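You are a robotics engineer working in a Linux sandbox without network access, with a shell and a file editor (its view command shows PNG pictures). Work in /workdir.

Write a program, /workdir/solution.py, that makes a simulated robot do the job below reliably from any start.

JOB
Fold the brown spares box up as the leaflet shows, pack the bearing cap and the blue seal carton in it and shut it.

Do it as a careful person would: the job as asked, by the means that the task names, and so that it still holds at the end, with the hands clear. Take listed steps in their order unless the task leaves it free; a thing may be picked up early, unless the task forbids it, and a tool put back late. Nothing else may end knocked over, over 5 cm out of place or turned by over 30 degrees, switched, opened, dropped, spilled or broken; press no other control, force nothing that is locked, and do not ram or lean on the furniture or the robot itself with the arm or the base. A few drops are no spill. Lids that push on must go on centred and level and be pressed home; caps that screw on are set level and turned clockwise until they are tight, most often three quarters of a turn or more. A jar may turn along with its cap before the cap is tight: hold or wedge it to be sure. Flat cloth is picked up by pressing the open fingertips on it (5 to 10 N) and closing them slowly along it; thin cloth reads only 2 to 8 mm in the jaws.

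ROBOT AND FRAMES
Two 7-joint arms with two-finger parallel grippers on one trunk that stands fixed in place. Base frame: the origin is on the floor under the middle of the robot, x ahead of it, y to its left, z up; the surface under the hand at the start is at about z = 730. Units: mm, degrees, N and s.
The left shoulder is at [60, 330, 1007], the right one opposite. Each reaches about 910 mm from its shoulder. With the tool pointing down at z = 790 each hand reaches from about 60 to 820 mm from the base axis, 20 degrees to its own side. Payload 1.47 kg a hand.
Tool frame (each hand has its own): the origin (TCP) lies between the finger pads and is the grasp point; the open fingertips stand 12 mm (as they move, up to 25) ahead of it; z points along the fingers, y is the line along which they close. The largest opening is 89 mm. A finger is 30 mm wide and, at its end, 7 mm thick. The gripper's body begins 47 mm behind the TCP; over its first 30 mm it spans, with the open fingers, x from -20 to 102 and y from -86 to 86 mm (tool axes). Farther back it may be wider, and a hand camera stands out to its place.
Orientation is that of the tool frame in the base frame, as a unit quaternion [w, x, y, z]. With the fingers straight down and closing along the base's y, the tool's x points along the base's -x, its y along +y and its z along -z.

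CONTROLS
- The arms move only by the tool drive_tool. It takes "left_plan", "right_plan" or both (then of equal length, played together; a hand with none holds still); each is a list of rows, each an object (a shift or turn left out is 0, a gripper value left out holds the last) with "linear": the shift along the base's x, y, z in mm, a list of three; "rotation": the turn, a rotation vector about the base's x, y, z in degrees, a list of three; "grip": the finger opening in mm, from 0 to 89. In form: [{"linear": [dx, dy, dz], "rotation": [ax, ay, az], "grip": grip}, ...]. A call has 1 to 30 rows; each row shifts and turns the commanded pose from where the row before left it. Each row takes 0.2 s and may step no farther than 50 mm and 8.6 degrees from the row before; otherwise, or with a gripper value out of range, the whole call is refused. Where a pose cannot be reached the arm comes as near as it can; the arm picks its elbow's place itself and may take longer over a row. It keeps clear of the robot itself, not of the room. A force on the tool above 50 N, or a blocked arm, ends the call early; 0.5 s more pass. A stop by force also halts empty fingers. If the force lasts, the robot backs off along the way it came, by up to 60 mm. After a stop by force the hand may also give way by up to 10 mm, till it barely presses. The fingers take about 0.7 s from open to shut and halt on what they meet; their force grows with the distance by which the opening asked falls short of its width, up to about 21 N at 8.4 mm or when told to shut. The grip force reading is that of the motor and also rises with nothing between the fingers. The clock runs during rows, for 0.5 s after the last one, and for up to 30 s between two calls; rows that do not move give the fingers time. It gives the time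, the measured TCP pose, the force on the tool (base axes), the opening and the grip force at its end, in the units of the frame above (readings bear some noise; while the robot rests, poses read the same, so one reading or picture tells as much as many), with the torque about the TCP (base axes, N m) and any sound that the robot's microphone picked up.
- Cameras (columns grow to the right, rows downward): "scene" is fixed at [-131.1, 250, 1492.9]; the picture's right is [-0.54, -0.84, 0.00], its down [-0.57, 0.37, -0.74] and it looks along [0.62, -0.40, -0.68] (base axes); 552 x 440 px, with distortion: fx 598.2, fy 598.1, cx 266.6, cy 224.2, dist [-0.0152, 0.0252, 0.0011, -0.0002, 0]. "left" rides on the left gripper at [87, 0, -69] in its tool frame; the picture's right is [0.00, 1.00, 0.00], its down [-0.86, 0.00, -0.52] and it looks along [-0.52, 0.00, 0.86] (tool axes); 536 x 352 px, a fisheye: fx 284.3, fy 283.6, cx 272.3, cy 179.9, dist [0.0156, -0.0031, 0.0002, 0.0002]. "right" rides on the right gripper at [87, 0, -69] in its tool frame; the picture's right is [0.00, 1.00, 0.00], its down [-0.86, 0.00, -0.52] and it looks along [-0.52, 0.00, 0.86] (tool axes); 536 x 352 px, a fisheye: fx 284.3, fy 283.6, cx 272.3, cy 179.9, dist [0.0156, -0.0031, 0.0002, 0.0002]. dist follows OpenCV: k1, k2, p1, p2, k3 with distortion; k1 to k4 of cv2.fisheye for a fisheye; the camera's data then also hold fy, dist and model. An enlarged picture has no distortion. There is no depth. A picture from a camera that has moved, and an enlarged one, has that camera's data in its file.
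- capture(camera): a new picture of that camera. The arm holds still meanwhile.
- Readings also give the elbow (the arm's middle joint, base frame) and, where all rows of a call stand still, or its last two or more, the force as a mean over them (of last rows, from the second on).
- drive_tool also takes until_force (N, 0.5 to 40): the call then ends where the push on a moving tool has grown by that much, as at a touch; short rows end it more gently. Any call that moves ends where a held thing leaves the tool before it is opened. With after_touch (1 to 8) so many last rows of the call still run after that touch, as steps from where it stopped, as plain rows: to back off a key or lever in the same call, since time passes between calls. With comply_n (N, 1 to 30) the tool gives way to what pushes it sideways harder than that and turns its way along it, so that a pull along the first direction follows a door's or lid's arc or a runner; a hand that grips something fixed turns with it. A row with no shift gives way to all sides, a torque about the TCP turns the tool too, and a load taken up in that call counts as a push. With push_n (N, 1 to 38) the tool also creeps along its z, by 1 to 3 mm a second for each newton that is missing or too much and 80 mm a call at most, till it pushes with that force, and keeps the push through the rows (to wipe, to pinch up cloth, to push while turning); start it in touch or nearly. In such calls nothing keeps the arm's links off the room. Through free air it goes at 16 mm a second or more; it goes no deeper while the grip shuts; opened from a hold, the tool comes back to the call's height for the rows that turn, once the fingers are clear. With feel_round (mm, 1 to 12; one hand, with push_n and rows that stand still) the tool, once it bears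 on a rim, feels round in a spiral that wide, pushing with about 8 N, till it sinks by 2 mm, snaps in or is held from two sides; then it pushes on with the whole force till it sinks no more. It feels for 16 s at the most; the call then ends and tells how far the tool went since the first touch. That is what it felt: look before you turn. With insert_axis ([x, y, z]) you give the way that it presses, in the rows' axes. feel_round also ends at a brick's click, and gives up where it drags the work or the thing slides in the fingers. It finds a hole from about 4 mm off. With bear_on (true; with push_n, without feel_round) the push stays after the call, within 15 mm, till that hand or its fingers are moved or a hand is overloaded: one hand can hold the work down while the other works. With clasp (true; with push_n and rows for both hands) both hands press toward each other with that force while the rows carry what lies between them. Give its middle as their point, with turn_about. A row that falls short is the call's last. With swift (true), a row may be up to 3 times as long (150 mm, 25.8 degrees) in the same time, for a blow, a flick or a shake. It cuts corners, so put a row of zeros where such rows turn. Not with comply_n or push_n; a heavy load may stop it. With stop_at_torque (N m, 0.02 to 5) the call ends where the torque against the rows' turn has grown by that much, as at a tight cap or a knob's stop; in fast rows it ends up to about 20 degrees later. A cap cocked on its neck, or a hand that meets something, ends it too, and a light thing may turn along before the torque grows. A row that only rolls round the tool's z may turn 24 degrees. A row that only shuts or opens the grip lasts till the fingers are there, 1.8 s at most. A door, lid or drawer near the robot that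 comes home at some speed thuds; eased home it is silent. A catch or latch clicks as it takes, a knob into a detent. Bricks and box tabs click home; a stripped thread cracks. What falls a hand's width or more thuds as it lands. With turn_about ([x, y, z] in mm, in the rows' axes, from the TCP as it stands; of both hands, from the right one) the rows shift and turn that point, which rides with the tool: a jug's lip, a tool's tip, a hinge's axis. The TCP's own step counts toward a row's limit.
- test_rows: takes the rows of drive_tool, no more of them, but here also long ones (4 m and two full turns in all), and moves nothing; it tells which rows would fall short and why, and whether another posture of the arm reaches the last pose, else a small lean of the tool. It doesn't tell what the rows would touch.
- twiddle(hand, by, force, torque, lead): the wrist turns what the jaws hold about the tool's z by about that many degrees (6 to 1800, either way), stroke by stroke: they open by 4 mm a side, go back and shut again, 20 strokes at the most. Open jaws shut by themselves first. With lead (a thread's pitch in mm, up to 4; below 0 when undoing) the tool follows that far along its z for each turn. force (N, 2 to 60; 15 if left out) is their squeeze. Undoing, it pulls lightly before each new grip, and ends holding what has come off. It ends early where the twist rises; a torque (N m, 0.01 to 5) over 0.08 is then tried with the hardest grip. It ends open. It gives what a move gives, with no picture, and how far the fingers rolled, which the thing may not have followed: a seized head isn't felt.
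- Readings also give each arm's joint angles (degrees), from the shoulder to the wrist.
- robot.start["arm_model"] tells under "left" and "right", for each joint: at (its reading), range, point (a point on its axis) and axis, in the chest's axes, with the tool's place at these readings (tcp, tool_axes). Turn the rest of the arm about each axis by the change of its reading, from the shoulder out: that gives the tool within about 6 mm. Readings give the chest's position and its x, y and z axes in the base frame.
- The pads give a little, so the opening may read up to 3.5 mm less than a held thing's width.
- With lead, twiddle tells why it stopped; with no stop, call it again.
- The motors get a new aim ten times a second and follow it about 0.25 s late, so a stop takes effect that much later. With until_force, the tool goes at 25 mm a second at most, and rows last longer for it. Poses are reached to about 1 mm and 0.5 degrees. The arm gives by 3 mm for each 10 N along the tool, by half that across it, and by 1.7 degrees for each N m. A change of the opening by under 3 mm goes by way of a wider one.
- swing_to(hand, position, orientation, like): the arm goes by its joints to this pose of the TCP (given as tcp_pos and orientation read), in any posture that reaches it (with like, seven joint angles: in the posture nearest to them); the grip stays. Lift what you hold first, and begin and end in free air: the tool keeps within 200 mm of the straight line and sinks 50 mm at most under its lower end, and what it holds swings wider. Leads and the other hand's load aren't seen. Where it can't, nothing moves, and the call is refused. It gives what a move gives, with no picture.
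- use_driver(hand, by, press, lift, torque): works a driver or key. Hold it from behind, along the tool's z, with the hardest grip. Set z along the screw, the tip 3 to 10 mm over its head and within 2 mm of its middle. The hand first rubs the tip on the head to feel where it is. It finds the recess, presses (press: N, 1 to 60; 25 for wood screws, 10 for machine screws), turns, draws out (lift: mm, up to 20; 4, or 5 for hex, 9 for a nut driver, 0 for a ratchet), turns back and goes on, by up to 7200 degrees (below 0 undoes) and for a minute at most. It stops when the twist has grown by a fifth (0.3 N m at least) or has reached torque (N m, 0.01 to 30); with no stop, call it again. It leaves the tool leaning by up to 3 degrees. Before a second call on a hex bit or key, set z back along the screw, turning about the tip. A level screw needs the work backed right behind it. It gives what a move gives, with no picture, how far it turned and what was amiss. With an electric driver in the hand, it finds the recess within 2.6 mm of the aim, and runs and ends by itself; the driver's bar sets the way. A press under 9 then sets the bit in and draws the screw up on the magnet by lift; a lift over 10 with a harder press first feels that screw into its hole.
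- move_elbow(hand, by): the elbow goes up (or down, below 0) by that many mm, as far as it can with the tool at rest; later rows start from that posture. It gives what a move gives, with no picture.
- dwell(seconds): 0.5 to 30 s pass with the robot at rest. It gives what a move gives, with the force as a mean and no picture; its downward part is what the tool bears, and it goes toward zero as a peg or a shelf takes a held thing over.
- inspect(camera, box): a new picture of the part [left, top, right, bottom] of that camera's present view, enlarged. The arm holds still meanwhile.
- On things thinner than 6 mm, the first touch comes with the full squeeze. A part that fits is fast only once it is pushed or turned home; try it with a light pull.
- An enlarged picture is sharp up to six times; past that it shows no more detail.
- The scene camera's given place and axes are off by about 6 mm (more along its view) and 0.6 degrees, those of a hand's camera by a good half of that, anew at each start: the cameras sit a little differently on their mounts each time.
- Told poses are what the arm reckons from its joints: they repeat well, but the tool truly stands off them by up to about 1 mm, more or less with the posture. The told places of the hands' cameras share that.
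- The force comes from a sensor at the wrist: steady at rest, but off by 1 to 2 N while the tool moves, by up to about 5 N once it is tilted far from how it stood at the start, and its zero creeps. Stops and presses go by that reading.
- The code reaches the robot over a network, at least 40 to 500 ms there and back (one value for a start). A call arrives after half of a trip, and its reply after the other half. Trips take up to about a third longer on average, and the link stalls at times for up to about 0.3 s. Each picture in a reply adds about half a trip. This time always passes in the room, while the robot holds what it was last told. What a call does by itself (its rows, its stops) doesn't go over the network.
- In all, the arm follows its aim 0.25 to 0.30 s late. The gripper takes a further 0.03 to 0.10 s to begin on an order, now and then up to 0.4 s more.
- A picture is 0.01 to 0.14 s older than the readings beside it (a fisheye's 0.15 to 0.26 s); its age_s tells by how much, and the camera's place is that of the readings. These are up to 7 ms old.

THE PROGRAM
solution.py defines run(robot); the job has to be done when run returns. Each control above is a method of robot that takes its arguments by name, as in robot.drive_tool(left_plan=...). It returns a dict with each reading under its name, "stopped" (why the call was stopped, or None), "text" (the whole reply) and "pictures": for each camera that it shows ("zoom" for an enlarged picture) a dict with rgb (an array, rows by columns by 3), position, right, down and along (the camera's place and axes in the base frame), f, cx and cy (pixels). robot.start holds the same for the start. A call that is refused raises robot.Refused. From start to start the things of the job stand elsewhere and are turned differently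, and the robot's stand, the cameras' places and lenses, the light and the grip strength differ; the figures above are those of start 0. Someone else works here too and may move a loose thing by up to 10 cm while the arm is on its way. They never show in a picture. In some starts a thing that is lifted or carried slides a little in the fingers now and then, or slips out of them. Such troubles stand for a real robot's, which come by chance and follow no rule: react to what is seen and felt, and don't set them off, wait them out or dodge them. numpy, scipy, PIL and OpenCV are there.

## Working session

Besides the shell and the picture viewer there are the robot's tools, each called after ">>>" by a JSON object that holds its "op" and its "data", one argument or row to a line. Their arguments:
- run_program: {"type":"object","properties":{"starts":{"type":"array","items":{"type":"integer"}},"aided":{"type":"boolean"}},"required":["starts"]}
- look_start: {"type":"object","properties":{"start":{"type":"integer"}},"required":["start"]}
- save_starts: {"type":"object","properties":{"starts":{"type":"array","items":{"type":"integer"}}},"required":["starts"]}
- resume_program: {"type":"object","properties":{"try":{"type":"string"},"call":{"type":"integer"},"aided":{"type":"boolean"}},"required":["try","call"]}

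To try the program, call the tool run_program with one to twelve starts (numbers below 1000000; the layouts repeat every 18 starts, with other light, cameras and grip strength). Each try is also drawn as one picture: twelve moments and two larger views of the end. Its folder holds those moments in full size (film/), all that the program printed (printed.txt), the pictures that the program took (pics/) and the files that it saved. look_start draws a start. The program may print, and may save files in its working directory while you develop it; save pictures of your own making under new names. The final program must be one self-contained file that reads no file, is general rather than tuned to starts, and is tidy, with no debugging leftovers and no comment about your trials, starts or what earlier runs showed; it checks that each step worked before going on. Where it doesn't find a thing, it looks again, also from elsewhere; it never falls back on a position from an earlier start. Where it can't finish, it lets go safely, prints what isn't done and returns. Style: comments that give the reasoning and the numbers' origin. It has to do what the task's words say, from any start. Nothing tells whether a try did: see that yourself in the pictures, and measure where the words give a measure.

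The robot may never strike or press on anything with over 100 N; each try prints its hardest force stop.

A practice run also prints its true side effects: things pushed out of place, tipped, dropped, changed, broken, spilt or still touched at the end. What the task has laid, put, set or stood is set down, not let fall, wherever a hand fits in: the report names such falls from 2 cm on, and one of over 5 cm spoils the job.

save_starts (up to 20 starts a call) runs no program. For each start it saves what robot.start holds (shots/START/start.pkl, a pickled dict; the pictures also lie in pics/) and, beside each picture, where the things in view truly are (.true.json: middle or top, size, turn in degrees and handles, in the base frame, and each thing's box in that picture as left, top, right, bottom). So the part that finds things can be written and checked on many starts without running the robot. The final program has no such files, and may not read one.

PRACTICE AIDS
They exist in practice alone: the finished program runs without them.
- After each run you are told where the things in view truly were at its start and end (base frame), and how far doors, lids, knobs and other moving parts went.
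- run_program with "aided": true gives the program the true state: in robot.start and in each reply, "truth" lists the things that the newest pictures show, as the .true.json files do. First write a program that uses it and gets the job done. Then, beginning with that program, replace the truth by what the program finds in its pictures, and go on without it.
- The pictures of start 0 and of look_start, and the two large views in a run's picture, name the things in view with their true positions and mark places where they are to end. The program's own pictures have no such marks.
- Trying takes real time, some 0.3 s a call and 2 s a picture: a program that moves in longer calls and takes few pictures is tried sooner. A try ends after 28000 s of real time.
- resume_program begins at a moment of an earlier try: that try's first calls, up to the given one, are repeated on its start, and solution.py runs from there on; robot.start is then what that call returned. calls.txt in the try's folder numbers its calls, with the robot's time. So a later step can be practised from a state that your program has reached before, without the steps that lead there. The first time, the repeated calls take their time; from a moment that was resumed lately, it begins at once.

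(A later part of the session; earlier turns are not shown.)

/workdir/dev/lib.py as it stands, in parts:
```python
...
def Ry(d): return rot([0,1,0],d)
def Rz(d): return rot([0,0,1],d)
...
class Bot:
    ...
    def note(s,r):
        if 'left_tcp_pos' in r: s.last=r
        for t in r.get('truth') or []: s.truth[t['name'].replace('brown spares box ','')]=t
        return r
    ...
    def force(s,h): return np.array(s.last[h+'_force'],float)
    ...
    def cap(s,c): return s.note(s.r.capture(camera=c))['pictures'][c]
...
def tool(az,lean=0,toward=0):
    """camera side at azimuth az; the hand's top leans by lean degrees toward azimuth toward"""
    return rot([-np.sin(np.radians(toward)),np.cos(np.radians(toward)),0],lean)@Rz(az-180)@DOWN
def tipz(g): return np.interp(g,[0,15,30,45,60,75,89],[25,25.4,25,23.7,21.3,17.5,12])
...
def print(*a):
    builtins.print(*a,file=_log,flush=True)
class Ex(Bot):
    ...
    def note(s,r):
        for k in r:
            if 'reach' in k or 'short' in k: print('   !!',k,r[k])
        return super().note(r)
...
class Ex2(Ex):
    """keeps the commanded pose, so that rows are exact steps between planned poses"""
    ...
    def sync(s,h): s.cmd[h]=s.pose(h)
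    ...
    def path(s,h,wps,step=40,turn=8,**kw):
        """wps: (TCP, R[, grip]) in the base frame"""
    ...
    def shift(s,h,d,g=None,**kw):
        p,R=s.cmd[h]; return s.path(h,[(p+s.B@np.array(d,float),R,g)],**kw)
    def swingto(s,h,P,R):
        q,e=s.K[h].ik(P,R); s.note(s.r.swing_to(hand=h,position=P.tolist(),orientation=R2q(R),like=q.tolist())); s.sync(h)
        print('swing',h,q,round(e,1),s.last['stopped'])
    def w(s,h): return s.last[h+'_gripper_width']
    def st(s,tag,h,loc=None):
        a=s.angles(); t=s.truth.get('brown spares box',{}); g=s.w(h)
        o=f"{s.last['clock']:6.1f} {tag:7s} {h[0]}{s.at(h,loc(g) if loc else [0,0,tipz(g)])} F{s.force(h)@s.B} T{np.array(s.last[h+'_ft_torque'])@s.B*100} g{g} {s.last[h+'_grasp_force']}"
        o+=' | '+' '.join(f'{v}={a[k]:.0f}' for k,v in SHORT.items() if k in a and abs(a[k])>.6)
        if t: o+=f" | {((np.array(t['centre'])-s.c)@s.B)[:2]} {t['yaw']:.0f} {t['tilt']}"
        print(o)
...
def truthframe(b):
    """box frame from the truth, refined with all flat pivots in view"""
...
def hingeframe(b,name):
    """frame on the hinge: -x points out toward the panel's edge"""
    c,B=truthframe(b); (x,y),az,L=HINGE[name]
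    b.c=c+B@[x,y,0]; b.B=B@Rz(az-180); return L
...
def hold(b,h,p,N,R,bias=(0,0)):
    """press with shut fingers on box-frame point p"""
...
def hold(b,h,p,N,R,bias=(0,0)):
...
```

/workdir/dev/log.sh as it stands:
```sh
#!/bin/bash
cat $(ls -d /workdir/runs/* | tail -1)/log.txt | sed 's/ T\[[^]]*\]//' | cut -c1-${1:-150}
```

```bash
/workdir/dev/log.sh
```

```text
swing right [ 27.7  23.8   0.   99.4   0.   56.8 126.8] 0.0 None
g50 l5,13 yw5 lift6 N8 c0 sg1 dz0: | 5.1,7.5 c5.2 F-8,-1 | 7.0,0.1 c6.5 F-5,0 | 10.9,4.1 c10.0 F-6,-3
g50 l5,13 yw5 lift6 N8 c0 sg1 dz1: | 5.1,7.7 c5.0 F-8,-1 | 8.7,2.1 c-0.0 F-1,4 | 11.0,4.3 c0.0 F1,0
g50 l5,13 yw5 lift6 N8 c0 sg-1 dz0: | 4.7,7.3 c4.6 F-7,-1 | 8.5,1.8 c-0.0 F-1,5 | 10.0,3.5 c0.0 F-1,0
g50 l10,10 yw8 lift6 N8 c0 sg1 dz0: | 4.4,9.8 c5.2 F-8,-1 | 6.7,1.6 c0.0 F-3,0 | 11.0,6.0 c0.0 F1,-0
g50 l5,13 yw2 lift6 N8 c0 sg1 dz0: | 5.4,7.9 c5.8 F-7,-1 | 7.5,0.8 c4.5 F-6,-2 | 12.1,5.5 c8.9 F-7,-2
g50 l5,13 yw5 lift6 N6 c0 sg1 dz0: | 4.4,7.0 c4.6 F-6,-1 | 6.9,0.2 c6.1 F-5,-1 | 11.3,4.5 c10.0 F-6,-2
g50 l5,13 yw5 lift6 N8 c1 sg1 dz0: | 7.1,0.3 c6.6 F-6,-1 | 11.4,4.8 c11.2 F-7,-2
g50 l5,13 yw5 lift6 N8 c1 sg1 dz1: | 9.0,2.3 c-0.0 F-1,6 | 9.8,3.2 c0.0 F0,2
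g50 l5,13 yw5 lift6 N8 c1 sg-1 dz0: | 7.5,0.8 c-0.0 F-5,3 | 12.3,5.5 c5.2 F-10,-0
g50 l10,10 yw8 lift6 N8 c1 sg1 dz0: | 6.5,1.3 c7.1 F-6,-2 | 11.0,5.8 c11.4 F-6,-3
g50 l5,13 yw2 lift6 N8 c1 sg1 dz0: | 6.8,-0.0 c4.3 F-7,-1 | 11.7,5.0 c9.0 F-7,-1
g50 l5,13 yw5 lift6 N6 c1 sg1 dz0: | 6.9,0.2 c5.7 F-5,1 | 11.5,4.8 c10.1 F-7,-2
g75 l5,13 yw5 lift6 N8 c0 sg1 dz0: | 5.4,7.9 c6.3 F-8,-1 | 6.9,0.1 c6.9 F-6,-2 | 11.1,4.4 c10.8 F-6,-2
g75 l5,13 yw5 lift6 N8 c0 sg1 dz1: | 3.1,5.8 c0.0 F-1,1 | 7.9,1.3 c-0.0 F-1,5 | 9.9,3.3 c0.0 F1,2
g75 l5,13 yw5 lift6 N8 c0 sg-1 dz0: | 3.6,6.2 c4.3 F-8,-1 | 6.6,-0.2 c6.4 F-6,2 | 11.2,4.4 c10.6 F-8,-1
g75 l10,10 yw8 lift6 N8 c0 sg1 dz0: | 5.1,10.1 c6.4 F-8,-1 | 6.8,1.6 c6.8 F-6,-1 | 10.7,5.4 c10.7 F-7,-2
g75 l5,13 yw2 lift6 N8 c0 sg1 dz0: | 4.5,7.3 c5.3 F-8,-1 | 7.5,0.7 c5.8 F-7,-1 | 12.0,5.5 c10.3 F-7,-2
g75 l5,13 yw5 lift6 N6 c0 sg1 dz0: | 4.5,7.1 c5.2 F-6,-1 | 6.7,-0.1 c5.9 F-4,-1 | 10.9,4.2 c9.9 F-6,-2
g75 l5,13 yw5 lift6 N8 c1 sg1 dz0: | 6.4,-0.3 c6.8 F-5,-1 | 11.0,4.2 c11.1 F-7,-2
g75 l5,13 yw5 lift6 N8 c1 sg1 dz1: | 9.1,2.5 c-0.0 F-1,4 | 10.7,4.2 c0.0 F1,-0
g75 l5,13 yw5 lift6 N8 c1 sg-1 dz0: | 6.3,-0.4 c6.6 F-7,-0 | 11.0,4.4 c11.1 F-9,-2
g75 l10,10 yw8 lift6 N8 c1 sg1 dz0: | 7.1,1.8 c7.6 F-7,-1 | 10.6,5.3 c11.0 F-6,-2
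g75 l5,13 yw2 lift6 N8 c1 sg1 dz0: | 6.7,0.0 c4.8 F-6,-1 | 11.6,5.0 c9.8 F-8,-2
g75 l5,13 yw5 lift6 N6 c1 sg1 dz0: | 6.5,-0.3 c5.9 F-5,-1 | 11.0,4.2 c10.0 F-5,-3
```

```bash
cd /workdir
cat > dev/steps.py <<'EOF'
import sys; sys.path.insert(0,'/workdir/dev')
from lib import *
def scoop(b,h,name,y,camside,sg,back=12,N=8,g=75,swing=True,Lr=None):
    L=hingeframe(b,name); print('scoop',name,sg,back); al=3.2; l1,l2,yw=5,13,4.5; Lr=Lr or L
    RR=lambda lean,al,yaw=0: Rz(yaw*sg*camside)@Ry(-al)@tool(90*camside,lean*sg,-90*camside)
    f=1 if RR(0,0)[0,1]<0 else -1
    A=np.array([-15*sg,f*g/2,tipz(g)-.5]); Bc=A*[-1,1,1]; R=RR(l1,al,yw); locA=lambda w:A+[0,f*(w-g)/2,0]; y0=y-15*sg*camside
    R2=RR(-l2,al+3,yw); dB=R2@(Bc-A); C=Bc+np.array([0,0,-1])*(dB[2]/R2[2,2]); locC=lambda w:C+[0,f*(w-g)/2,0]; y1=y0+(R2@(C-A))[1]
    if swing: b.swingto(h,*b.P([-L+9,y0,130],R,A))
    b.path(h,[(*b.P([-L+9,y0,130],R,A),g),b.P([-L+9,y0,9],R,A)],step=30); F0=b.force(h)
    b.shift(h,[0,0,-10],step=2,until_force=2); ztop=b.at(h,A)[2]
    for k in range(4):
        b.path(h,[b.P([-L-5,y0,ztop+4],R,A),b.P([-L-5,y0,ztop+1],R,A)])
        r=b.shift(h,[0,0,-4.5],step=2,until_force=2); zt=b.at(h,A)[2]; print('top',round(ztop,1),'table',round(zt,1),bool(r['stopped']))
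        b.shift(h,[12,0,0],step=2,until_force=3); e=b.at(h,locA(b.w(h))); F=(b.force(h)-F0)@b.B; b.st('edge',h,locA)
        pre=N+F[0]
        P=lambda z,y: np.array([e[0]+pre+z*z/2/Lr,y,zt+z])
        b.path(h,[b.P(P(-1,y0),R,A)])
        b.path(h,[b.P(P(6,y0),R2,A),b.P(P(6,y0),RR(-l2,al+3,0),A),b.P(P(6,y1),RR(-l2,al+3,-yw),C),b.P(P(11,y1),RR(-l2,al+7,-yw),C)],step=2.5,turn=4)
        b.st('lift',h,locC); F=(b.force(h)-F0)@b.B
        if F[0]<-3.5 and F[2]<1: break
        b.shift(h,[-pre-6,0,0])
    x0=e[0]+Lr
    def pose(t,r=None):
        r=r or Lr-np.interp(t,[20,35,60],[pre,pre*.7,2])
        return b.P([x0-r*np.cos(np.radians(t)),y1,zt+r*np.sin(np.radians(t))],RR(np.interp(t,[25,60],[-l2,0]),np.interp(t,[8,20,60,90],[10,back,back,0]),np.interp(t,[25,60],[-yw,0])),C)
    return pose,locC
def sweep(b,h,name,pose,locC,top):
    for ths in ((20,25,30,35,40,45,50,55,60),(68,76,84,90),list(np.linspace(95,top,5))):
        b.path(h,[pose(t) for t in ths]); b.st(f'th{ths[-1]:.0f}',h,locC)
def ear(b,h,sx,sy,R,top=121,swing=False):
    b.c,b.B=truthframe(b); H=np.array([sx*101.5,sy*83.2]); r=38
    def at(t,gap=0,z=14):
        t=np.radians(t); d=np.array([-sx*np.sin(t),sy*np.cos(t)]); n=np.array([sx*np.cos(t),sy*np.sin(t)])
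        off=np.clip(n*6,-1,1)*[13,16]
        return (*b.P(np.r_[H+r*d+(1.5+gap)*n+off,z],R,[0,0,24.5]),0)
    if swing: b.swingto(h,*at(0,10,130)[:2])
    b.path(h,[at(0,10,90),at(0,10)],step=30)
    b.path(h,[at(t) for t in np.linspace(0,top,13)]); b.st('ear',h)
    b.path(h,[at(top-15),at(top-32),at(top-32,0,90)]); b.st('off',h)
def letgo(b,h):
    b.sync(h); b.shift(h,[0,0,20],step=7); b.shift(h,[0,0,110])
EOF
cat > solution.py <<'EOF'
import sys; sys.path.insert(0,'/workdir/dev')
from steps import *
def run(robot):
    b=Ex2(robot); b.c,b.B=truthframe(b); h='right'
    b.swingto('right',np.array([380,-330,950.]),tool(45))
    hold(b,'left',(0,55),28,tool(90,18,110))
    b.cap('scene')
    pose,loc=scoop(b,h,'left side',45,1,1)
    sweep(b,h,'left side',pose,loc,115)
    b.note(b.r.dwell(seconds=5)); b.st('dwell',h,loc)
    for i in range(6):
        b.shift(h,[-5,0,0]); b.st('back',h,loc)
    b.shift(h,[0,0,80]); b.st('off',h,loc)
    b.note(b.r.dwell(seconds=10)); b.st('dwell',h,loc)
    b.cap('scene')
    pose,loc=scoop(b,h,'right side',-45,-1,1)
    sweep(b,h,'right side',pose,loc,120)
    for i in range(3):
        b.shift(h,[-11,0,0]); b.st('back',h,loc)
    b.shift(h,[0,0,80]); b.st('off',h,loc)
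    b.cap('scene')
EOF
```

```text
(no output)
```

>>> {"op": "resume_program", "data": {
  "try": "022_start9",
  "call": 0,
  "aided": true
}}

```text
refused: call: 1 to 16 in that try
```

```bash
/workdir/dev/log.sh
```

```text
swing right [ 27.7  23.8   0.   99.4   0.   56.8 126.8] 0.0 None
g50 l5,13 yw5 lift6 N8 c0 sg1 dz0: | 5.1,7.5 c5.2 F-8,-1 | 7.0,0.1 c6.5 F-5,0 | 10.9,4.1 c10.0 F-6,-3
g50 l5,13 yw5 lift6 N8 c0 sg1 dz1: | 5.1,7.7 c5.0 F-8,-1 | 8.7,2.1 c-0.0 F-1,4 | 11.0,4.3 c0.0 F1,0
g50 l5,13 yw5 lift6 N8 c0 sg-1 dz0: | 4.7,7.3 c4.6 F-7,-1 | 8.5,1.8 c-0.0 F-1,5 | 10.0,3.5 c0.0 F-1,0
g50 l10,10 yw8 lift6 N8 c0 sg1 dz0: | 4.4,9.8 c5.2 F-8,-1 | 6.7,1.6 c0.0 F-3,0 | 11.0,6.0 c0.0 F1,-0
g50 l5,13 yw2 lift6 N8 c0 sg1 dz0: | 5.4,7.9 c5.8 F-7,-1 | 7.5,0.8 c4.5 F-6,-2 | 12.1,5.5 c8.9 F-7,-2
g50 l5,13 yw5 lift6 N6 c0 sg1 dz0: | 4.4,7.0 c4.6 F-6,-1 | 6.9,0.2 c6.1 F-5,-1 | 11.3,4.5 c10.0 F-6,-2
g50 l5,13 yw5 lift6 N8 c1 sg1 dz0: | 7.1,0.3 c6.6 F-6,-1 | 11.4,4.8 c11.2 F-7,-2
g50 l5,13 yw5 lift6 N8 c1 sg1 dz1: | 9.0,2.3 c-0.0 F-1,6 | 9.8,3.2 c0.0 F0,2
g50 l5,13 yw5 lift6 N8 c1 sg-1 dz0: | 7.5,0.8 c-0.0 F-5,3 | 12.3,5.5 c5.2 F-10,-0
g50 l10,10 yw8 lift6 N8 c1 sg1 dz0: | 6.5,1.3 c7.1 F-6,-2 | 11.0,5.8 c11.4 F-6,-3
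g50 l5,13 yw2 lift6 N8 c1 sg1 dz0: | 6.8,-0.0 c4.3 F-7,-1 | 11.7,5.0 c9.0 F-7,-1
g50 l5,13 yw5 lift6 N6 c1 sg1 dz0: | 6.9,0.2 c5.7 F-5,1 | 11.5,4.8 c10.1 F-7,-2
g75 l5,13 yw5 lift6 N8 c0 sg1 dz0: | 5.4,7.9 c6.3 F-8,-1 | 6.9,0.1 c6.9 F-6,-2 | 11.1,4.4 c10.8 F-6,-2
g75 l5,13 yw5 lift6 N8 c0 sg1 dz1: | 3.1,5.8 c0.0 F-1,1 | 7.9,1.3 c-0.0 F-1,5 | 9.9,3.3 c0.0 F1,2
g75 l5,13 yw5 lift6 N8 c0 sg-1 dz0: | 3.6,6.2 c4.3 F-8,-1 | 6.6,-0.2 c6.4 F-6,2 | 11.2,4.4 c10.6 F-8,-1
g75 l10,10 yw8 lift6 N8 c0 sg1 dz0: | 5.1,10.1 c6.4 F-8,-1 | 6.8,1.6 c6.8 F-6,-1 | 10.7,5.4 c10.7 F-7,-2
g75 l5,13 yw2 lift6 N8 c0 sg1 dz0: | 4.5,7.3 c5.3 F-8,-1 | 7.5,0.7 c5.8 F-7,-1 | 12.0,5.5 c10.3 F-7,-2
g75 l5,13 yw5 lift6 N6 c0 sg1 dz0: | 4.5,7.1 c5.2 F-6,-1 | 6.7,-0.1 c5.9 F-4,-1 | 10.9,4.2 c9.9 F-6,-2
g75 l5,13 yw5 lift6 N8 c1 sg1 dz0: | 6.4,-0.3 c6.8 F-5,-1 | 11.0,4.2 c11.1 F-7,-2
g75 l5,13 yw5 lift6 N8 c1 sg1 dz1: | 9.1,2.5 c-0.0 F-1,4 | 10.7,4.2 c0.0 F1,-0
g75 l5,13 yw5 lift6 N8 c1 sg-1 dz0: | 6.3,-0.4 c6.6 F-7,-0 | 11.0,4.4 c11.1 F-9,-2
g75 l10,10 yw8 lift6 N8 c1 sg1 dz0: | 7.1,1.8 c7.6 F-7,-1 | 10.6,5.3 c11.0 F-6,-2
g75 l5,13 yw2 lift6 N8 c1 sg1 dz0: | 6.7,0.0 c4.8 F-6,-1 | 11.6,5.0 c9.8 F-8,-2
g75 l5,13 yw5 lift6 N6 c1 sg1 dz0: | 6.5,-0.3 c5.9 F-5,-1 | 11.0,4.2 c10.0 F-5,-3
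```

```bash
cd /workdir && cat > dev/log.sh <<'EOF'
#!/bin/bash
d=$(ls -d /workdir/runs/* | tail -1)
if [ "$d" == "$(cat /tmp/lastrun 2>/dev/null)" ]; then echo "no new run"; exit; fi
echo $d > /tmp/lastrun; echo $d
cat $d/log.txt | sed 's/ T\[[^]]*\]//' | cut -c1-${1:-150}
EOF
ls -d /workdir/runs/* | tail -1 > /tmp/lastrun
python3 - <<'EOF'
s=open('/workdir/solution.py').read()
s=s.replace("""    b.swingto('right',np.array([380,-330,950.]),tool(45))
    hold(b,'left',(0,55),28,tool(90,18,110))
""","")
open('/workdir/solution.py','w').write(s)
EOF
```

```text
(no output)
```

>>> {"op": "resume_program", "data": {
  "try": "022_start9",
  "call": 7,
  "aided": true
}}

```text
start 9: the program ran to its end; ended at 92 s after 38 calls; force stops 0; side effects: spares box is still touched; picture: runs/025_start9/film.png
truly, at the start (base frame, mm): brown spares box middle [441.0, -4.0, 731.0], turned 171.0 degrees; bearing cap middle [689.0, 107.0, 742.0], turned -1.0 degrees; brown spares box inside top [441.0, -5.0, 733.0], turned 171.0 degrees; blue seal carton middle [508.0, 283.0, 741.0], turned 109.0 degrees; brown spares box back wall middle [423.0, -115.0, 731.0], turned to -0.0 degrees (shut 90.0, open 0.0); brown spares box left back ear middle [549.0, -134.0, 731.0], turned to 0.0 degrees (shut 90.0, open 0.0); brown spares box lid middle [406.0, -220.0, 731.0], turned to 0.0 degrees (shut 90.0, open 0.0); brown spares box left side middle [567.0, -24.0, 731.0], turned to 0.0 degrees (shut 90.0, open 0.0); brown spares box left lid wing middle [521.0, -242.0, 731.0], turned to 0.0 degrees (shut 90.0, open 0.0); brown spares box right back ear middle [298.0, -94.0, 731.0], turned to 0.0 degrees (shut 90.0, open 0.0); brown spares box right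 lid wing middle [290.0, -205.0, 731.0], turned to 0.0 degrees (shut 90.0, open 0.0); brown spares box right side middle [315.0, 16.0, 731.0], turned to 0.0 degrees (shut 90.0, open 0.0); brown spares box inner wall middle [468.0, 164.0, 731.0], turned to -0.0 degrees (shut 90.0, open 0.0); brown spares box wall top middle [463.0, 136.0, 731.0], turned to -0.0 degrees (shut 90.0, open 0.0); brown spares box front wall middle [459.0, 107.0, 731.0], turned to -0.0 degrees (shut 90.0, open 0.0); brown spares box lid flap middle [390.0, -321.0, 731.0], turned to 0.0 degrees (shut 90.0, open 0.0)
truly, at the end (base frame, mm): brown spares box middle [441.0, -5.0, 731.0], turned 170.0 degrees; bearing cap middle [689.0, 107.0, 742.0], turned -1.0 degrees; brown spares box inside top [441.0, -6.0, 733.0], turned 170.0 degrees; brown spares box front wall middle [460.0, 106.0, 732.0], turned to 0.0 degrees (shut 90.0, open 0.0); brown spares box wall top middle [464.0, 135.0, 732.0], turned to -0.0 degrees (shut 90.0, open 0.0); brown spares box left side middle [551.0, -23.0, 755.0], turned to 66.1 degrees (shut 90.0, open 0.0); brown spares box inner wall middle [469.0, 163.0, 732.0], turned to -0.0 degrees (shut 90.0, open 0.0); brown spares box left front ear middle [570.0, 88.0, 755.0], turned to 0.0 degrees (shut 90.0, open 0.0); brown spares box right side middle [316.0, 17.0, 731.0], turned to 0.0 degrees (shut 90.0, open 0.0); brown spares box right front ear middle [334.0, 127.0, 732.0], turned to 0.0 degrees (shut 90.0, open 0.0); brown spares box right back ear middle [297.0, -94.0, 732.0], turned to 0.0 degrees (shut 90.0, open 0.0); brown spares box back wall middle [422.0, -115.0, 731.0], turned to 0.0 degrees (shut 90.0, open 0.0); brown spares box left back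 ear middle [533.0, -133.0, 755.0], turned to 0.0 degrees (shut 90.0, open 0.0); brown spares box right lid wing middle [289.0, -205.0, 732.0], turned to 0.0 degrees (shut 90.0, open 0.0); brown spares box lid middle [405.0, -221.0, 731.0], turned to -0.0 degrees (shut 90.0, open 0.0); brown spares box left lid wing middle [519.0, -243.0, 732.0], turned to 0.0 degrees (shut 90.0, open 0.0)
truly, parts that move: brown spares box back wall turns from 90 (shut) to 0 (open) degrees: -0 at the start, -0 to -0 on the way, 0 at the end; brown spares box left back ear turns from 90 (shut) to 0 (open) degrees: 0 at the start, 0 to 0 on the way, 0 at the end; brown spares box lid turns from 90 (shut) to 0 (open) degrees: 0 at the start, 0 to 0 on the way, -0 at the end; brown spares box left side turns from 90 (shut) to 0 (open) degrees: 0 at the start, 0 to 115.1 on the way, 66.1 at the end; brown spares box left lid wing turns from 90 (shut) to 0 (open) degrees: 0 at the start, 0 to 0 on the way, 0 at the end; brown spares box right back ear turns from 90 (shut) to 0 (open) degrees: 0 at the start, 0 to 0 on the way, 0 at the end; brown spares box right lid wing turns from 90 (shut) to 0 (open) degrees: 0 at the start, 0 to 0 on the way, 0 at the end; brown spares box right side turns from 90 (shut) to 0 (open) degrees: 0 at the start, 0 to 2.5 on the way, 0 at the end
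```

```bash
/workdir/dev/log.sh
```

```text
/workdir/runs/025_start9
scoop left side 1 12
swing right [ 29.5  24.   -0.1  98.8  -2.6  62.7 125.2] 0.0 None
top 3.5 table 0.9 True
31 edge r[-50.4 29.9 0.7] F[-1.6 0. 0.5] g75.1 o[ 1 -1 29]||[101 0] 171
35 lift r[-46.4 62.5 12.4] F[-6.4 0.3 -2.2] g76.3 o[ 3 1 28]|Ls=13|[103 0] 170
37 th60 r[-27.3 62.4 45. ] F[-4.6 1.7 1.2] g76.3 o[ 2 1 28]|Ls=55|[104 0] 170
39 th90 r[-0.6 60.7 52. ] F[-3.4 -0.8 0.8] g76.0 o[ 2 1 27]|Ls=88|[104 0] 170
41 th115 r[20. 60.1 48.2] F[-2.8 -0.2 2. ] g76.0 o[ 3 1 28]|Ls=114|[104 0] 170
47 dwell r[21. 60.3 47.8] F[-2.2 0. 2.7] g75.7 o[ 2 1 28]|Ls=115|[104 0] 170
48 back r[16.5 60.5 47. ] F[-1.9 -0.8 2. ] g75.7 o[ 2 1 28]|Ls=110|[104 0] 170
49 back r[11.4 60.6 46.4] F[-1.6 0.5 2. ] g75.7 o[ 2 1 28]|Ls=104|[104 0] 170
50 back r[ 6.8 60.4 46. ] F[-1.6 -0.3 1.4] g75.7 o[ 2 1 28]|Ls=98|[104 0] 170
51 back r[ 2.3 60.4 46.4] F[-1.4 -0.4 0.2] g75.1 o[ 2 1 28]|Ls=91|[104 0] 170
52 back r[-2.9 60.3 46.1] F[-0.9 -0.3 -0.4] g75.1 o[ 3 1 28]|Ls=85|[104 0] 170
53 back r[-7.5 60.6 45.9] F[-0.6 -0.3 -0.1] g74.8 o[ 3 1 28]|Ls=80|[104 0] 170
55 off r[ -8.1 60.2 125.3] F[-0.1 -0. 0.2] g74.8 o[ 3 1 28]|Ls=66|[104 0] 170
66 dwell r[ -8. 60.3 125.3] F[0.2 0.1 0.1] g74.8 o[ 2 1 28]|Ls=66|[104 0] 170
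scoop right side 1 12
swing right [ 50.9  -4.1  -0.1 136.3  -6.4  51.2 159.8] 0.0 None
top 3.4 table -0.8 False
77 edge r[-54.8 -29.9 0.7] F[ 0.4 -0.1 0.8] g74.8 o[-2 -1 28]|Ls=66|[101 0] 170
82 lift r[-50.8 -61.7 7.4] F[-6.4 -0.2 -0.8] g76.3 o[-2 -1 27]|Ls=66 Rs=2|[102 0] 170
84 th60 r[-28.4 -61.3 41.8] F[0.1 0.1 0. ] g74.8 o[-1 -1 29]|Ls=66|[103 0] 170
86 th90 r[ -3.1 -61.2 48.1] F[ 0. -0.1 0.3] g74.8 o[-1 -1 28]|Ls=66|[103 0] 170
88 th120 r[ 20.8 -60.3 41.3] F[-0.1 0.1 0.2] g74.8 o[-1 -1 29]|Ls=66|[103 0] 170
89 back r[ 10.2 -61.4 42.1] F[0.1 0.1 0.3] g74.8 o[-2 -1 29]|Ls=66|[103 0] 170
90 back r[ -1.4 -61.4 40.9] F[0.1 0. 0.4] g74.8 o[-2 -1 29]|Ls=66|[103 0] 170
91 back r[-11.9 -60.3 41.3] F[ 0. -0.2 0.3] g74.8 o[-2 -1 29]|Ls=66|[103 0] 170
92 off r[-12. -61.5 121.2] F[-0.2 0.2 0.5] g74.8 o[-2 0 29]|Ls=66|[103 0] 170
```

```bash
cd /workdir
sed -n 8,22p runs/025_start9/calls.txt | tr '\n' ';'
cat > solution.py <<'EOF'
import sys; sys.path.insert(0,'/workdir/dev')
from steps import *
def run(robot):
    b=Ex2(robot); b.cap('scene'); h='right'; L=hingeframe(b,'left side'); g=75
    R=tool(90); f=1 if R[0,1]<0 else -1
    loc=lambda w:np.array([0,f*w/2,tipz(w)-.5]); y=50
    def at(t,r=38):
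        t=np.radians(t); n=np.array([-np.sin(t),-np.cos(t)])
        heel=6*np.clip((np.degrees(t)-170)/10,0,1)
        return b.P([-r*np.cos(t)+1.5*n[0],y,1.5+r*np.sin(t)+1.5*n[1]+.8],R,loc(g))
    for top,dw in ((115,0),(130,0),(130,20),(145,0),(145,0),(160,0),(160,20),(172,0)):
        b.path(h,[at(t) for t in np.linspace(100,top,7)]); b.st(f'th{top}',h,loc)
        if dw: b.note(b.r.dwell(seconds=dw)); b.st('dwell',h,loc)
        b.path(h,[at(t) for t in np.linspace(top,50,9)]); b.st('rest',h,loc)
        b.path(h,[at(t) for t in (65,80,95)])
    b.path(h,[at(t) for t in (80,65,50)]); b.note(b.r.dwell(seconds=30)); b.st('rest',h,loc)
EOF
```

```text
8 17.3 s capture;9 21.8 s swing_to;10 23.8 s drive_tool;11 25.6 s drive_tool;12 26.9 s drive_tool;13 28.6 s drive_tool;14 30.6 s drive_tool;15 31.6 s drive_tool;16 34.8 s drive_tool;17 37.4 s drive_tool;18 39.1 s drive_tool;19 41.0 s drive_tool;20 46.7 s dwell;21 47.8 s drive_tool;22 48.8 s drive_tool;
```

>>> {"op": "resume_program", "data": {
  "try": "025_start9",
  "call": 18,
  "aided": true
}}

```text
start 9: the program ran to its end; ended at 165 s after 29 calls; force stops 0; side effects: spares box is still touched; picture: runs/026_start9/film.png
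truly, at the start (base frame, mm): brown spares box middle [441.0, -4.0, 731.0], turned 171.0 degrees; bearing cap middle [689.0, 107.0, 742.0], turned -1.0 degrees; brown spares box inside top [441.0, -5.0, 733.0], turned 171.0 degrees; blue seal carton middle [508.0, 283.0, 741.0], turned 109.0 degrees; brown spares box back wall middle [423.0, -115.0, 731.0], turned to -0.0 degrees (shut 90.0, open 0.0); brown spares box left back ear middle [549.0, -134.0, 731.0], turned to 0.0 degrees (shut 90.0, open 0.0); brown spares box lid middle [406.0, -220.0, 731.0], turned to 0.0 degrees (shut 90.0, open 0.0); brown spares box left side middle [567.0, -24.0, 731.0], turned to 0.0 degrees (shut 90.0, open 0.0); brown spares box left lid wing middle [521.0, -242.0, 731.0], turned to 0.0 degrees (shut 90.0, open 0.0); brown spares box right back ear middle [298.0, -94.0, 731.0], turned to 0.0 degrees (shut 90.0, open 0.0); brown spares box right lid wing middle [290.0, -205.0, 731.0], turned to 0.0 degrees (shut 90.0, open 0.0); brown spares box right side middle [315.0, 16.0, 731.0], turned to 0.0 degrees (shut 90.0, open 0.0); brown spares box inner wall middle [468.0, 164.0, 731.0], turned to -0.0 degrees (shut 90.0, open 0.0); brown spares box wall top middle [463.0, 136.0, 731.0], turned to -0.0 degrees (shut 90.0, open 0.0); brown spares box front wall middle [459.0, 107.0, 731.0], turned to -0.0 degrees (shut 90.0, open 0.0); brown spares box lid flap middle [390.0, -321.0, 731.0], turned to 0.0 degrees (shut 90.0, open 0.0)
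truly, at the end (base frame, mm): brown spares box middle [439.0, -4.0, 731.0], turned 170.0 degrees; bearing cap middle [689.0, 107.0, 742.0], turned -1.0 degrees; brown spares box inside top [439.0, -6.0, 733.0], turned 170.0 degrees; brown spares box left side middle [540.0, -22.0, 757.0], turned to 88.0 degrees (shut 90.0, open 0.0); brown spares box left back ear middle [529.0, -132.0, 757.0], turned to -18.9 degrees (shut 90.0, open 0.0); brown spares box front wall middle [459.0, 106.0, 732.0], turned to 0.0 degrees (shut 90.0, open 0.0); brown spares box wall top middle [464.0, 135.0, 732.0], turned to -0.0 degrees (shut 90.0, open 0.0); brown spares box back wall middle [419.0, -114.0, 732.0], turned to 0.0 degrees (shut 90.0, open 0.0); brown spares box inner wall middle [470.0, 163.0, 732.0], turned to -0.0 degrees (shut 90.0, open 0.0); brown spares box left front ear middle [569.0, 85.0, 757.0], turned to -19.0 degrees (shut 90.0, open 0.0); brown spares box right side middle [314.0, 19.0, 732.0], turned to 0.0 degrees (shut 90.0, open 0.0); brown spares box right front ear middle [334.0, 129.0, 732.0], turned to 0.0 degrees (shut 90.0, open 0.0); brown spares box left lid wing middle [514.0, -244.0, 732.0], turned to 0.0 degrees (shut 90.0, open 0.0); brown spares box lid middle [400.0, -220.0, 732.0], turned to -0.1 degrees (shut 90.0, open 0.0); brown spares box right back ear middle [294.0, -91.0, 732.0], turned to 0.1 degrees (shut 90.0, open 0.0); brown spares box right lid wing middle [284.0, -202.0, 732.0], turned to 0.0 degrees (shut 90.0, open 0.0)
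truly, parts that move: brown spares box back wall turns from 90 (shut) to 0 (open) degrees: -0 at the start, -0 to 0.1 on the way, 0 at the end; brown spares box left back ear turns from 90 (shut) to 0 (open) degrees: 0 at the start, -33.6 to 0 on the way, -18.9 at the end; brown spares box lid turns from 90 (shut) to 0 (open) degrees: 0 at the start, -0.1 to 0 on the way, -0.1 at the end; brown spares box left side turns from 90 (shut) to 0 (open) degrees: 0 at the start, 0 to 148.7 on the way, 88 at the end; brown spares box left lid wing turns from 90 (shut) to 0 (open) degrees: 0 at the start, 0 to 0 on the way, 0 at the end; brown spares box right back ear turns from 90 (shut) to 0 (open) degrees: 0 at the start, 0 to 0.1 on the way, 0.1 at the end; brown spares box right lid wing turns from 90 (shut) to 0 (open) degrees: 0 at the start, 0 to 0 on the way, 0 at the end; brown spares box right side turns from 90 (shut) to 0 (open) degrees: 0 at the start, 0 to 0 on the way, 0 at the end
```

```bash
/workdir/dev/log.sh
```

```text
/workdir/runs/026_start9
42 th115 r[13.8 48.5 38.9] F[-3. -1. 3.1] g76.0 o[ 2 1 27]|Ls=111|[102 0] 170
44 rest r[-23.7 50. 29. ] F[-0.4 -0.3 0.2] g74.8 o[ 2 1 28]|Ls=63|[102 0] 170
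48 th130 r[22.2 49.9 33.4] F[-3.9 0.6 1.2] g76.0 o[ 2 1 28]|Ls=126|[102 0] 170
51 rest r[-24.3 49.8 29.3] F[-0.2 -0.1 0.3] g74.8 o[ 3 1 28]|Ls=65|[102 0] 170
54 th130 r[22.7 50.1 32.9] F[-4.1 0.3 0.4] g76.0 o[ 3 1 28]|Ls=126|[102 0] 170
75 dwell r[23.3 50. 32.6] F[-3.4 0.6 0.7] g75.7 o[ 3 1 28]|Ls=127|[102 0] 170
78 rest r[-24.4 50.2 29.9] F[0.3 0.1 0.3] g74.8 o[ 3 1 28]|Ls=75|[102 0] 170
81 th145 r[27.7 49.9 29.2] F[-4.7 1.2 4.1] g76.3 o[ 3 1 28]|Ls=136 LF=-2 LB=-2|[102 0] 170
84 rest r[-24. 51. 29.5] F[-0.1 -0.1 0.4] g74.8 o[ 2 1 28]|Ls=78 LF=-1 LB=-1|[102 0] 170
88 th145 r[27.8 50.2 28.9] F[-4. 1.6 4.4] g76.3 o[ 3 1 28]|Ls=136 LF=-2 LB=-2|[102 0] 170
90 rest r[-23.7 51.2 29.5] F[0.1 0. 0.1] g74.8 o[ 3 1 28]|Ls=79 LF=-1 LB=-1|[102 0] 170
95 th160 r[30.6 50.3 25.5] F[-3.8 4.8 11.7] g77.7 o[ 2 1 28]|Ls=142 LF=-16 LB=-16|[102 0] 170
97 rest r[-24.5 50.7 29.8] F[ 0. -0.2 0.2] g75.7 o[ 3 1 28]|Ls=82 LF=-4 LB=-4|[102 0] 170
101 th160 r[29.7 50.2 25.5] F[-3.9 3.4 11.3] g78.0 o[ 2 1 28]|Ls=142 LF=-14 LB=-14|[102 0] 170
122 dwell r[31.5 50.1 23.7] F[-3.1 2.6 10.2] g77.7 o[ 2 1 28]|Ls=145 LF=-26 LB=-26|[102 0] 170
124 rest r[-24.1 50.8 29.2] F[-0.4 -0.5 0.6] g75.7 o[ 3 1 28]|Ls=87 LF=-12 LB=-12|[102 0] 170
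128 th172 r[29.5 50.6 20.8] F[-6.8 4.6 15.3] g78.9 o[ 2 1 28]|Ls=149 LF=-34 LB=-34|[102 0] 170
131 rest r[-24.3 50.4 30.1] F[-0.4 -0.3 0.5] g75.7 o[ 3 1 28]|Ls=88 LF=-19 LB=-19|[102 0] 170
165 rest r[-24.3 50.6 29.5] F[ 0. -0.2 0.4] g75.7 o[ 2 1 28]|Ls=88 LF=-19 LB=-19|[102 0] 170
```

```bash
cd /workdir
cat > dev/steps.py <<'EOF'
import sys; sys.path.insert(0,'/workdir/dev')
from lib import *
def scoop(b,h,name,y,camside,sg,back=12,N=8,g=75,swing=True,Lr=None):
    L=hingeframe(b,name); print('scoop',name,sg,back); al=3.2; l1,l2,yw=5,13,4.5; Lr=Lr or L
    RR=lambda lean,al,yaw=0: Rz(yaw*sg*camside)@Ry(-al)@tool(90*camside,lean*sg,-90*camside)
    f=1 if RR(0,0)[0,1]<0 else -1
    A=np.array([-15*sg,f*g/2,tipz(g)-.5]); Bc=A*[-1,1,1]; R=RR(l1,al,yw); locA=lambda w:A+[0,f*(w-g)/2,0]; y0=y-15*sg*camside
    R2=RR(-l2,al+3,yw); dB=R2@(Bc-A); C=Bc+np.array([0,0,-1])*(dB[2]/R2[2,2]); locC=lambda w:C+[0,f*(w-g)/2,0]; y1=y0+(R2@(C-A))[1]
    if swing: b.swingto(h,*b.P([-L+9,y0,130],R,A))
    b.path(h,[(*b.P([-L+9,y0,130],R,A),g),b.P([-L+9,y0,9],R,A)],step=30); F0=b.force(h)
    b.shift(h,[0,0,-10],step=2,until_force=2); ztop=b.at(h,A)[2]
    for k in range(4):
        b.path(h,[b.P([-L-5,y0,ztop+4],R,A),b.P([-L-5,y0,ztop+1],R,A)])
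        r=b.shift(h,[0,0,-4.5],step=2,until_force=2); zt=b.at(h,A)[2]; print('top',round(ztop,1),'table',round(zt,1),bool(r['stopped']))
        if not r['stopped']: b.shift(h,[0,0,ztop-2.5-zt]); zt=ztop-2.5; b.st('level',h,locA)
        for j in range(3):
            b.shift(h,[12,0,0],step=2,until_force=3); e=b.at(h,locA(b.w(h))); b.st('edge',h,locA)
            if e[0]>-L-1.5: break
            b.shift(h,[0,0,.6])
        F=(b.force(h)-F0)@b.B; pre=N+F[0]
        P=lambda z,y: np.array([e[0]+pre+z*z/2/Lr,y,zt+z])
        x0=e[0]+Lr
        def pose(t):
            r=Lr-np.interp(t,[20,35,60],[pre,pre*.7,2]); over=np.interp(t,[85,110],[0,1])
            r-=over*5; n=np.array([-np.sin(np.radians(t)),0,-np.cos(np.radians(t))*-1*-1])
            p=np.array([x0-r*np.cos(np.radians(t)),y1,zt+r*np.sin(np.radians(t))])+over*(np.array([0,0,1.5])+1.5*n)
            return b.P(p,RR(np.interp(t,[25,60],[-l2,0]),np.interp(t,[8,20,60,90],[10,back,back,0]),np.interp(t,[25,60],[-yw,0])),C+over*(Bc-C))
        b.path(h,[b.P(P(-1,y0),R,A)])
        b.path(h,[b.P(P(6,y0),R2,A),b.P(P(6,y0),RR(-l2,al+3,0),A),b.P(P(6,y1),RR(-l2,al+3,-yw),C),b.P(P(11,y1),RR(-l2,al+7,-yw),C),pose(np.degrees(19/Lr))],step=2.5,turn=4)
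        b.st('lift',h,locC); F=(b.force(h)-F0)@b.B
        if F[0]<-3: break
        b.shift(h,[-pre-10,0,0])
    return pose,locC
def sweep(b,h,pose,locC,top,dwell=3,back=60):
    b.path(h,[pose(t) for t in np.linspace(28,top,int((top-28)/6))]); b.st(f'th{top:.0f}',h,locC)
    if dwell: b.note(b.r.dwell(seconds=dwell))
    b.path(h,[pose(t) for t in np.linspace(top,back,9)[1:]]); b.shift(h,[-8,0,0]); b.shift(h,[0,0,80]); b.st('off',h,locC)
def ear(b,h,sx,sy,R,top=170,swing=False):
    b.c,b.B=truthframe(b); H=np.array([sx*103,sy*83.2]); r=36
    def at(t,gap=0,z=14):
        t=np.radians(t); d=np.array([-sx*np.sin(t),sy*np.cos(t)]); n=np.array([sx*np.cos(t),sy*np.sin(t)])
        off=np.clip(n*2.5,-1,1)*[13,16]
        return (*b.P(np.r_[H+r*d+(1.5+gap)*n+off,z],R,[0,0,24.5]),0)
    if swing: b.swingto(h,*at(0,18,130)[:2])
    b.path(h,[at(0,18,100),at(0,18)],step=30)
    b.path(h,[at(t) for t in np.linspace(0,top,16)]); b.st('ear',h)
    b.note(b.r.dwell(seconds=2))
    b.path(h,[at(t) for t in np.linspace(top,85,6)]+[at(85,0,100)]); b.st('off',h)
def letgo(b,h):
    b.sync(h); b.shift(h,[0,0,20],step=7); b.shift(h,[0,0,110])
EOF
cat > solution.py <<'EOF'
import sys; sys.path.insert(0,'/workdir/dev')
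from steps import *
def run(robot):
    b=Ex2(robot); b.cap('scene'); h='right'
    pose,loc=scoop(b,h,'left side',45,1,1)
    sweep(b,h,pose,loc,140)
    b.cap('scene')
    pose,loc=scoop(b,h,'right side',-45,-1,1)
    sweep(b,h,pose,loc,140)
    b.cap('scene')
    ear(b,h,-1,-1,tool(-90)); b.cap('scene')
    ear(b,h,1,-1,tool(-90)); b.cap('scene')
    letgo(b,'left'); b.shift('left',[0,130,0])
    hold(b,'right',(0,-35),28,tool(-90,25,-90)); b.cap('scene')
    ear(b,'left',-1,1,tool(90)); b.cap('scene')
    ear(b,'left',1,1,tool(90)); b.cap('scene')
EOF
```

```text
(no output)
```

>>> {"op": "resume_program", "data": {
  "try": "022_start9",
  "call": 7,
  "aided": true
}}

```text
start 9: the program ran to its end; ended at 144 s after 59 calls; force stops 1, the hardest at 50 N; side effects: spares box is still touched; picture: runs/027_start9/film.png
truly, at the start (base frame, mm): brown spares box middle [441.0, -4.0, 731.0], turned 171.0 degrees; bearing cap middle [689.0, 107.0, 742.0], turned -1.0 degrees; brown spares box inside top [441.0, -5.0, 733.0], turned 171.0 degrees; blue seal carton middle [508.0, 283.0, 741.0], turned 109.0 degrees; brown spares box back wall middle [423.0, -115.0, 731.0], turned to -0.0 degrees (shut 90.0, open 0.0); brown spares box left back ear middle [549.0, -134.0, 731.0], turned to 0.0 degrees (shut 90.0, open 0.0); brown spares box lid middle [406.0, -220.0, 731.0], turned to 0.0 degrees (shut 90.0, open 0.0); brown spares box left side middle [567.0, -24.0, 731.0], turned to 0.0 degrees (shut 90.0, open 0.0); brown spares box left lid wing middle [521.0, -242.0, 731.0], turned to 0.0 degrees (shut 90.0, open 0.0); brown spares box right back ear middle [298.0, -94.0, 731.0], turned to 0.0 degrees (shut 90.0, open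 0.0); brown spares box right lid wing middle [290.0, -205.0, 731.0], turned to 0.0 degrees (shut 90.0, open 0.0); brown spares box right side middle [315.0, 16.0, 731.0], turned to 0.0 degrees (shut 90.0, open 0.0); brown spares box inner wall middle [468.0, 164.0, 731.0], turned to -0.0 degrees (shut 90.0, open 0.0); brown spares box wall top middle [463.0, 136.0, 731.0], turned to -0.0 degrees (shut 90.0, open 0.0); brown spares box front wall middle [459.0, 107.0, 731.0], turned to -0.0 degrees (shut 90.0, open 0.0); brown spares box lid flap middle [390.0, -321.0, 731.0], turned to 0.0 degrees (shut 90.0, open 0.0)
truly, at the end (base frame, mm): brown spares box middle [424.0, -36.0, 731.0], turned 167.0 degrees; bearing cap middle [689.0, 107.0, 742.0], turned -1.0 degrees; brown spares box inside top [423.0, -38.0, 733.0], turned 167.0 degrees; blue seal carton middle [508.0, 283.0, 741.0], turned 109.0 degrees; brown spares box left side middle [530.0, -61.0, 756.0], turned to 72.2 degrees (shut 90.0, open 0.0); brown spares box left front ear middle [532.0, 43.0, 763.0], turned to 51.0 degrees (shut 90.0, open 0.0); brown spares box left back ear middle [485.0, -135.0, 765.0], turned to 90.5 degrees (shut 90.0, open 0.0); brown spares box front wall middle [449.0, 73.0, 732.0], turned to 0.0 degrees (shut 90.0, open 0.0); brown spares box back wall middle [398.0, -146.0, 731.0], turned to 0.0 degrees (shut 90.0, open 0.0); brown spares box wall top middle [455.0, 101.0, 732.0], turned to -0.0 degrees (shut 90.0, open 0.0); brown spares box inner wall middle [462.0, 129.0, 732.0], turned to -0.0 degrees (shut 90.0, open 0.0); brown spares box right side middle [300.0, -8.0, 732.0], turned to 0.1 degrees (shut 90.0, open 0.0); brown spares box right front ear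 middle [325.0, 102.0, 732.0], turned to 0.0 degrees (shut 90.0, open 0.0); brown spares box right back ear middle [275.0, -117.0, 732.0], turned to 0.3 degrees (shut 90.0, open 0.0); brown spares box lid middle [374.0, -250.0, 731.0], turned to -0.0 degrees (shut 90.0, open 0.0); brown spares box left lid wing middle [487.0, -279.0, 732.0], turned to 0.0 degrees (shut 90.0, open 0.0)
truly, parts that move: brown spares box back wall turns from 90 (shut) to 0 (open) degrees: -0 at the start, -0 to 0.1 on the way, 0 at the end; brown spares box left back ear turns from 90 (shut) to 0 (open) degrees: 0 at the start, 0 to 161 on the way, 90.5 at the end; brown spares box lid turns from 90 (shut) to 0 (open) degrees: 0 at the start, -0.1 to 0 on the way, -0 at the end; brown spares box left side turns from 90 (shut) to 0 (open) degrees: 0 at the start, 0 to 132.5 on the way, 72.2 at the end; brown spares box left lid wing turns from 90 (shut) to 0 (open) degrees: 0 at the start, 0 to 0 on the way, 0 at the end; brown spares box right back ear turns from 90 (shut) to 0 (open) degrees: 0 at the start, 0 to 0.3 on the way, 0.3 at the end; brown spares box right lid wing turns from 90 (shut) to 0 (open) degrees: 0 at the start, 0 to 0 on the way, 0 at the end; brown spares box right side turns from 90 (shut) to 0 (open) degrees: 0 at the start, 0 to 9.7 on the way, 0.1 at the end
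```

```bash
/workdir/dev/log.sh
```

```text
/workdir/runs/027_start9
scoop left side 1 12
swing right [ 29.5  24.   -0.1  98.8  -2.6  62.7 125.2] 0.0 None
top 3.4 table 0.6 True
31 edge r[-50.6 29.9 0.8] F[-1.1 -0.2 0. ] g75.1 o[ 2 -1 30]||[101 0] 171
36 lift r[-45.2 63.1 16.5] F[-6. 0.4 -2.1] g76.3 o[ 3 1 28]|Ls=18|[104 0] 170
40 th140 r[32.2 60.4 41.7] F[-1.3 0.2 3.5] g75.7 o[ 2 1 28]|Ls=132|[104 0] 170
49 off r[-31.5 60.2 122.4] F[-0. 0.1 0.4] g74.8 o[ 2 1 28]|Ls=75|[104 0] 170
scoop right side 1 12
swing right [ 50.9  -4.1  -0.1 136.3  -6.4  51.2 159.8] 0.0 None
top 3.6 table 0.2 False
60 level r[-56.6 -30.6 0.2] F[ 0.3 -0. 0.3] g74.8 o[-2 -1 28]|Ls=75|[101 0] 170
62 edge r[-50.7 -31.2 0.7] F[-0.8 -0. 0.5] g75.1 o[-2 -1 28]|Ls=75|[101 0] 170
66 lift r[-46.8 -62.1 14.8] F[-8.7 -1.8 -1.3] g76.8 o[ 1 0 27]|Ls=75 Rs=10|[104 1] 171
71 th140 r[ 34.4 -59.5 39. ] F[ 0.1 -0.2 0.3] g74.8 o[ 1 0 27]|Ls=75|[105 1] 171
80 off r[-32.4 -60.3 124.1] F[0.2 0.1 0.2] g74.8 o[ 1 0 28]|Ls=75|[105 1] 171
86 ear r[-82.8 -55.2 13.4] F[-0. 0.1 0.2] g0.0 o[ 1 0 27]|Ls=75|[0 0] 171
91 off r[ -70.3 -103.9 99.5] F[ 0. -0.1 0.3] g0.0 o[ 0 0 28]|Ls=75|[0 0] 171
99 ear r[ 82.6 -54.6 13.4] F[-0.4 -0.4 0.6] g0.0 o[ 1 0 28]|Ls=70 LB=161|[0 0] 171
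104 off r[ 70.6 -103.9 100. ] F[-0.1 0.2 0.6] g0.0 o[ 1 0 28]|Ls=69 LB=91|[0 0] 171
swing right [ 33.5   0.9   0.1 137.2  38.4  30.1 100.8] 0.0 None
116 hold r[ -0.2 -34.9 2.3] F[-9.2 -6.8 27.9] g0.0 o[0 0 0]|Ls=69 LB=91|[-5 3] 172
119 hold r[ -0.1 -34.9 2.3] F[-2. 1.1 28.3] g0.0 o[0 0 0]|Ls=69 LB=91|[-5 3] 172
  STOP stopped in row 9 (left hand): the force on the tool passed its limit at 50 N (the readings are from 
126 ear l[-82.1 55.9 13.4] F[-0.1 -0.2 -0.1] g0.0 o[-1 0 2]|Ls=69 LB=91|[0 0] 172
131 off l[-70. 104.3 99.1] F[ 0.1 -0.1 -0.1] g0.0 o[-1 0 2]|Ls=69 LB=91|[0 0] 172
138 ear l[83.1 55.3 12.8] F[-0.3 1.3 0.5] g0.0 o[-1 0 3]|Ls=72 LF=95 LB=90|[ -9 -36] 167
144 off l[ 71. 103.9 99.5] F[-0.2 0.2 0.1] g0.0 o[-1 0 2]|Ls=72 LF=51 LB=90|[ -9 -36] 167
```

```bash
cd /workdir; ls runs/027_start9/film runs/027_start9/pics | tr '\n' ' '; sed -n 46,58p runs/027_start9/calls.txt | cut -c1-400; cat runs/027_start9/printed.txt | head
```

```text
runs/027_start9/film: 00_17s.png 01_17s.png 02_40s.png 03_49s.png 04_62s.png 05_80s.png 06_91s.png 07_104s.png 08_111s.png 09_119s.png 10_139s.png 11_144s.png  runs/027_start9/pics: 011_scene.json 011_scene.png 012_scene.json 012_scene.png 030_scene.json 030_scene.png 049_scene.json 049_scene.png 056_scene.json 056_scene.png 063_scene.json 063_scene.png 074_scene.json 074_scene.png 080_scene.json 080_scene.png 086_scene.json 086_scene.png 46 104.0 s drive_tool
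47 104.3 s capture
48 105.8 s drive_tool
49 107.3 s drive_tool
50 108.9 s drive_tool
51 110.8 s swing_to
52 112.6 s drive_tool
53 114.5 s drive_tool
54 116.5 s drive_tool
55 118.6 s drive_tool
56 118.9 s capture
57 121.9 s drive_tool
58 125.9 s drive_tool
```

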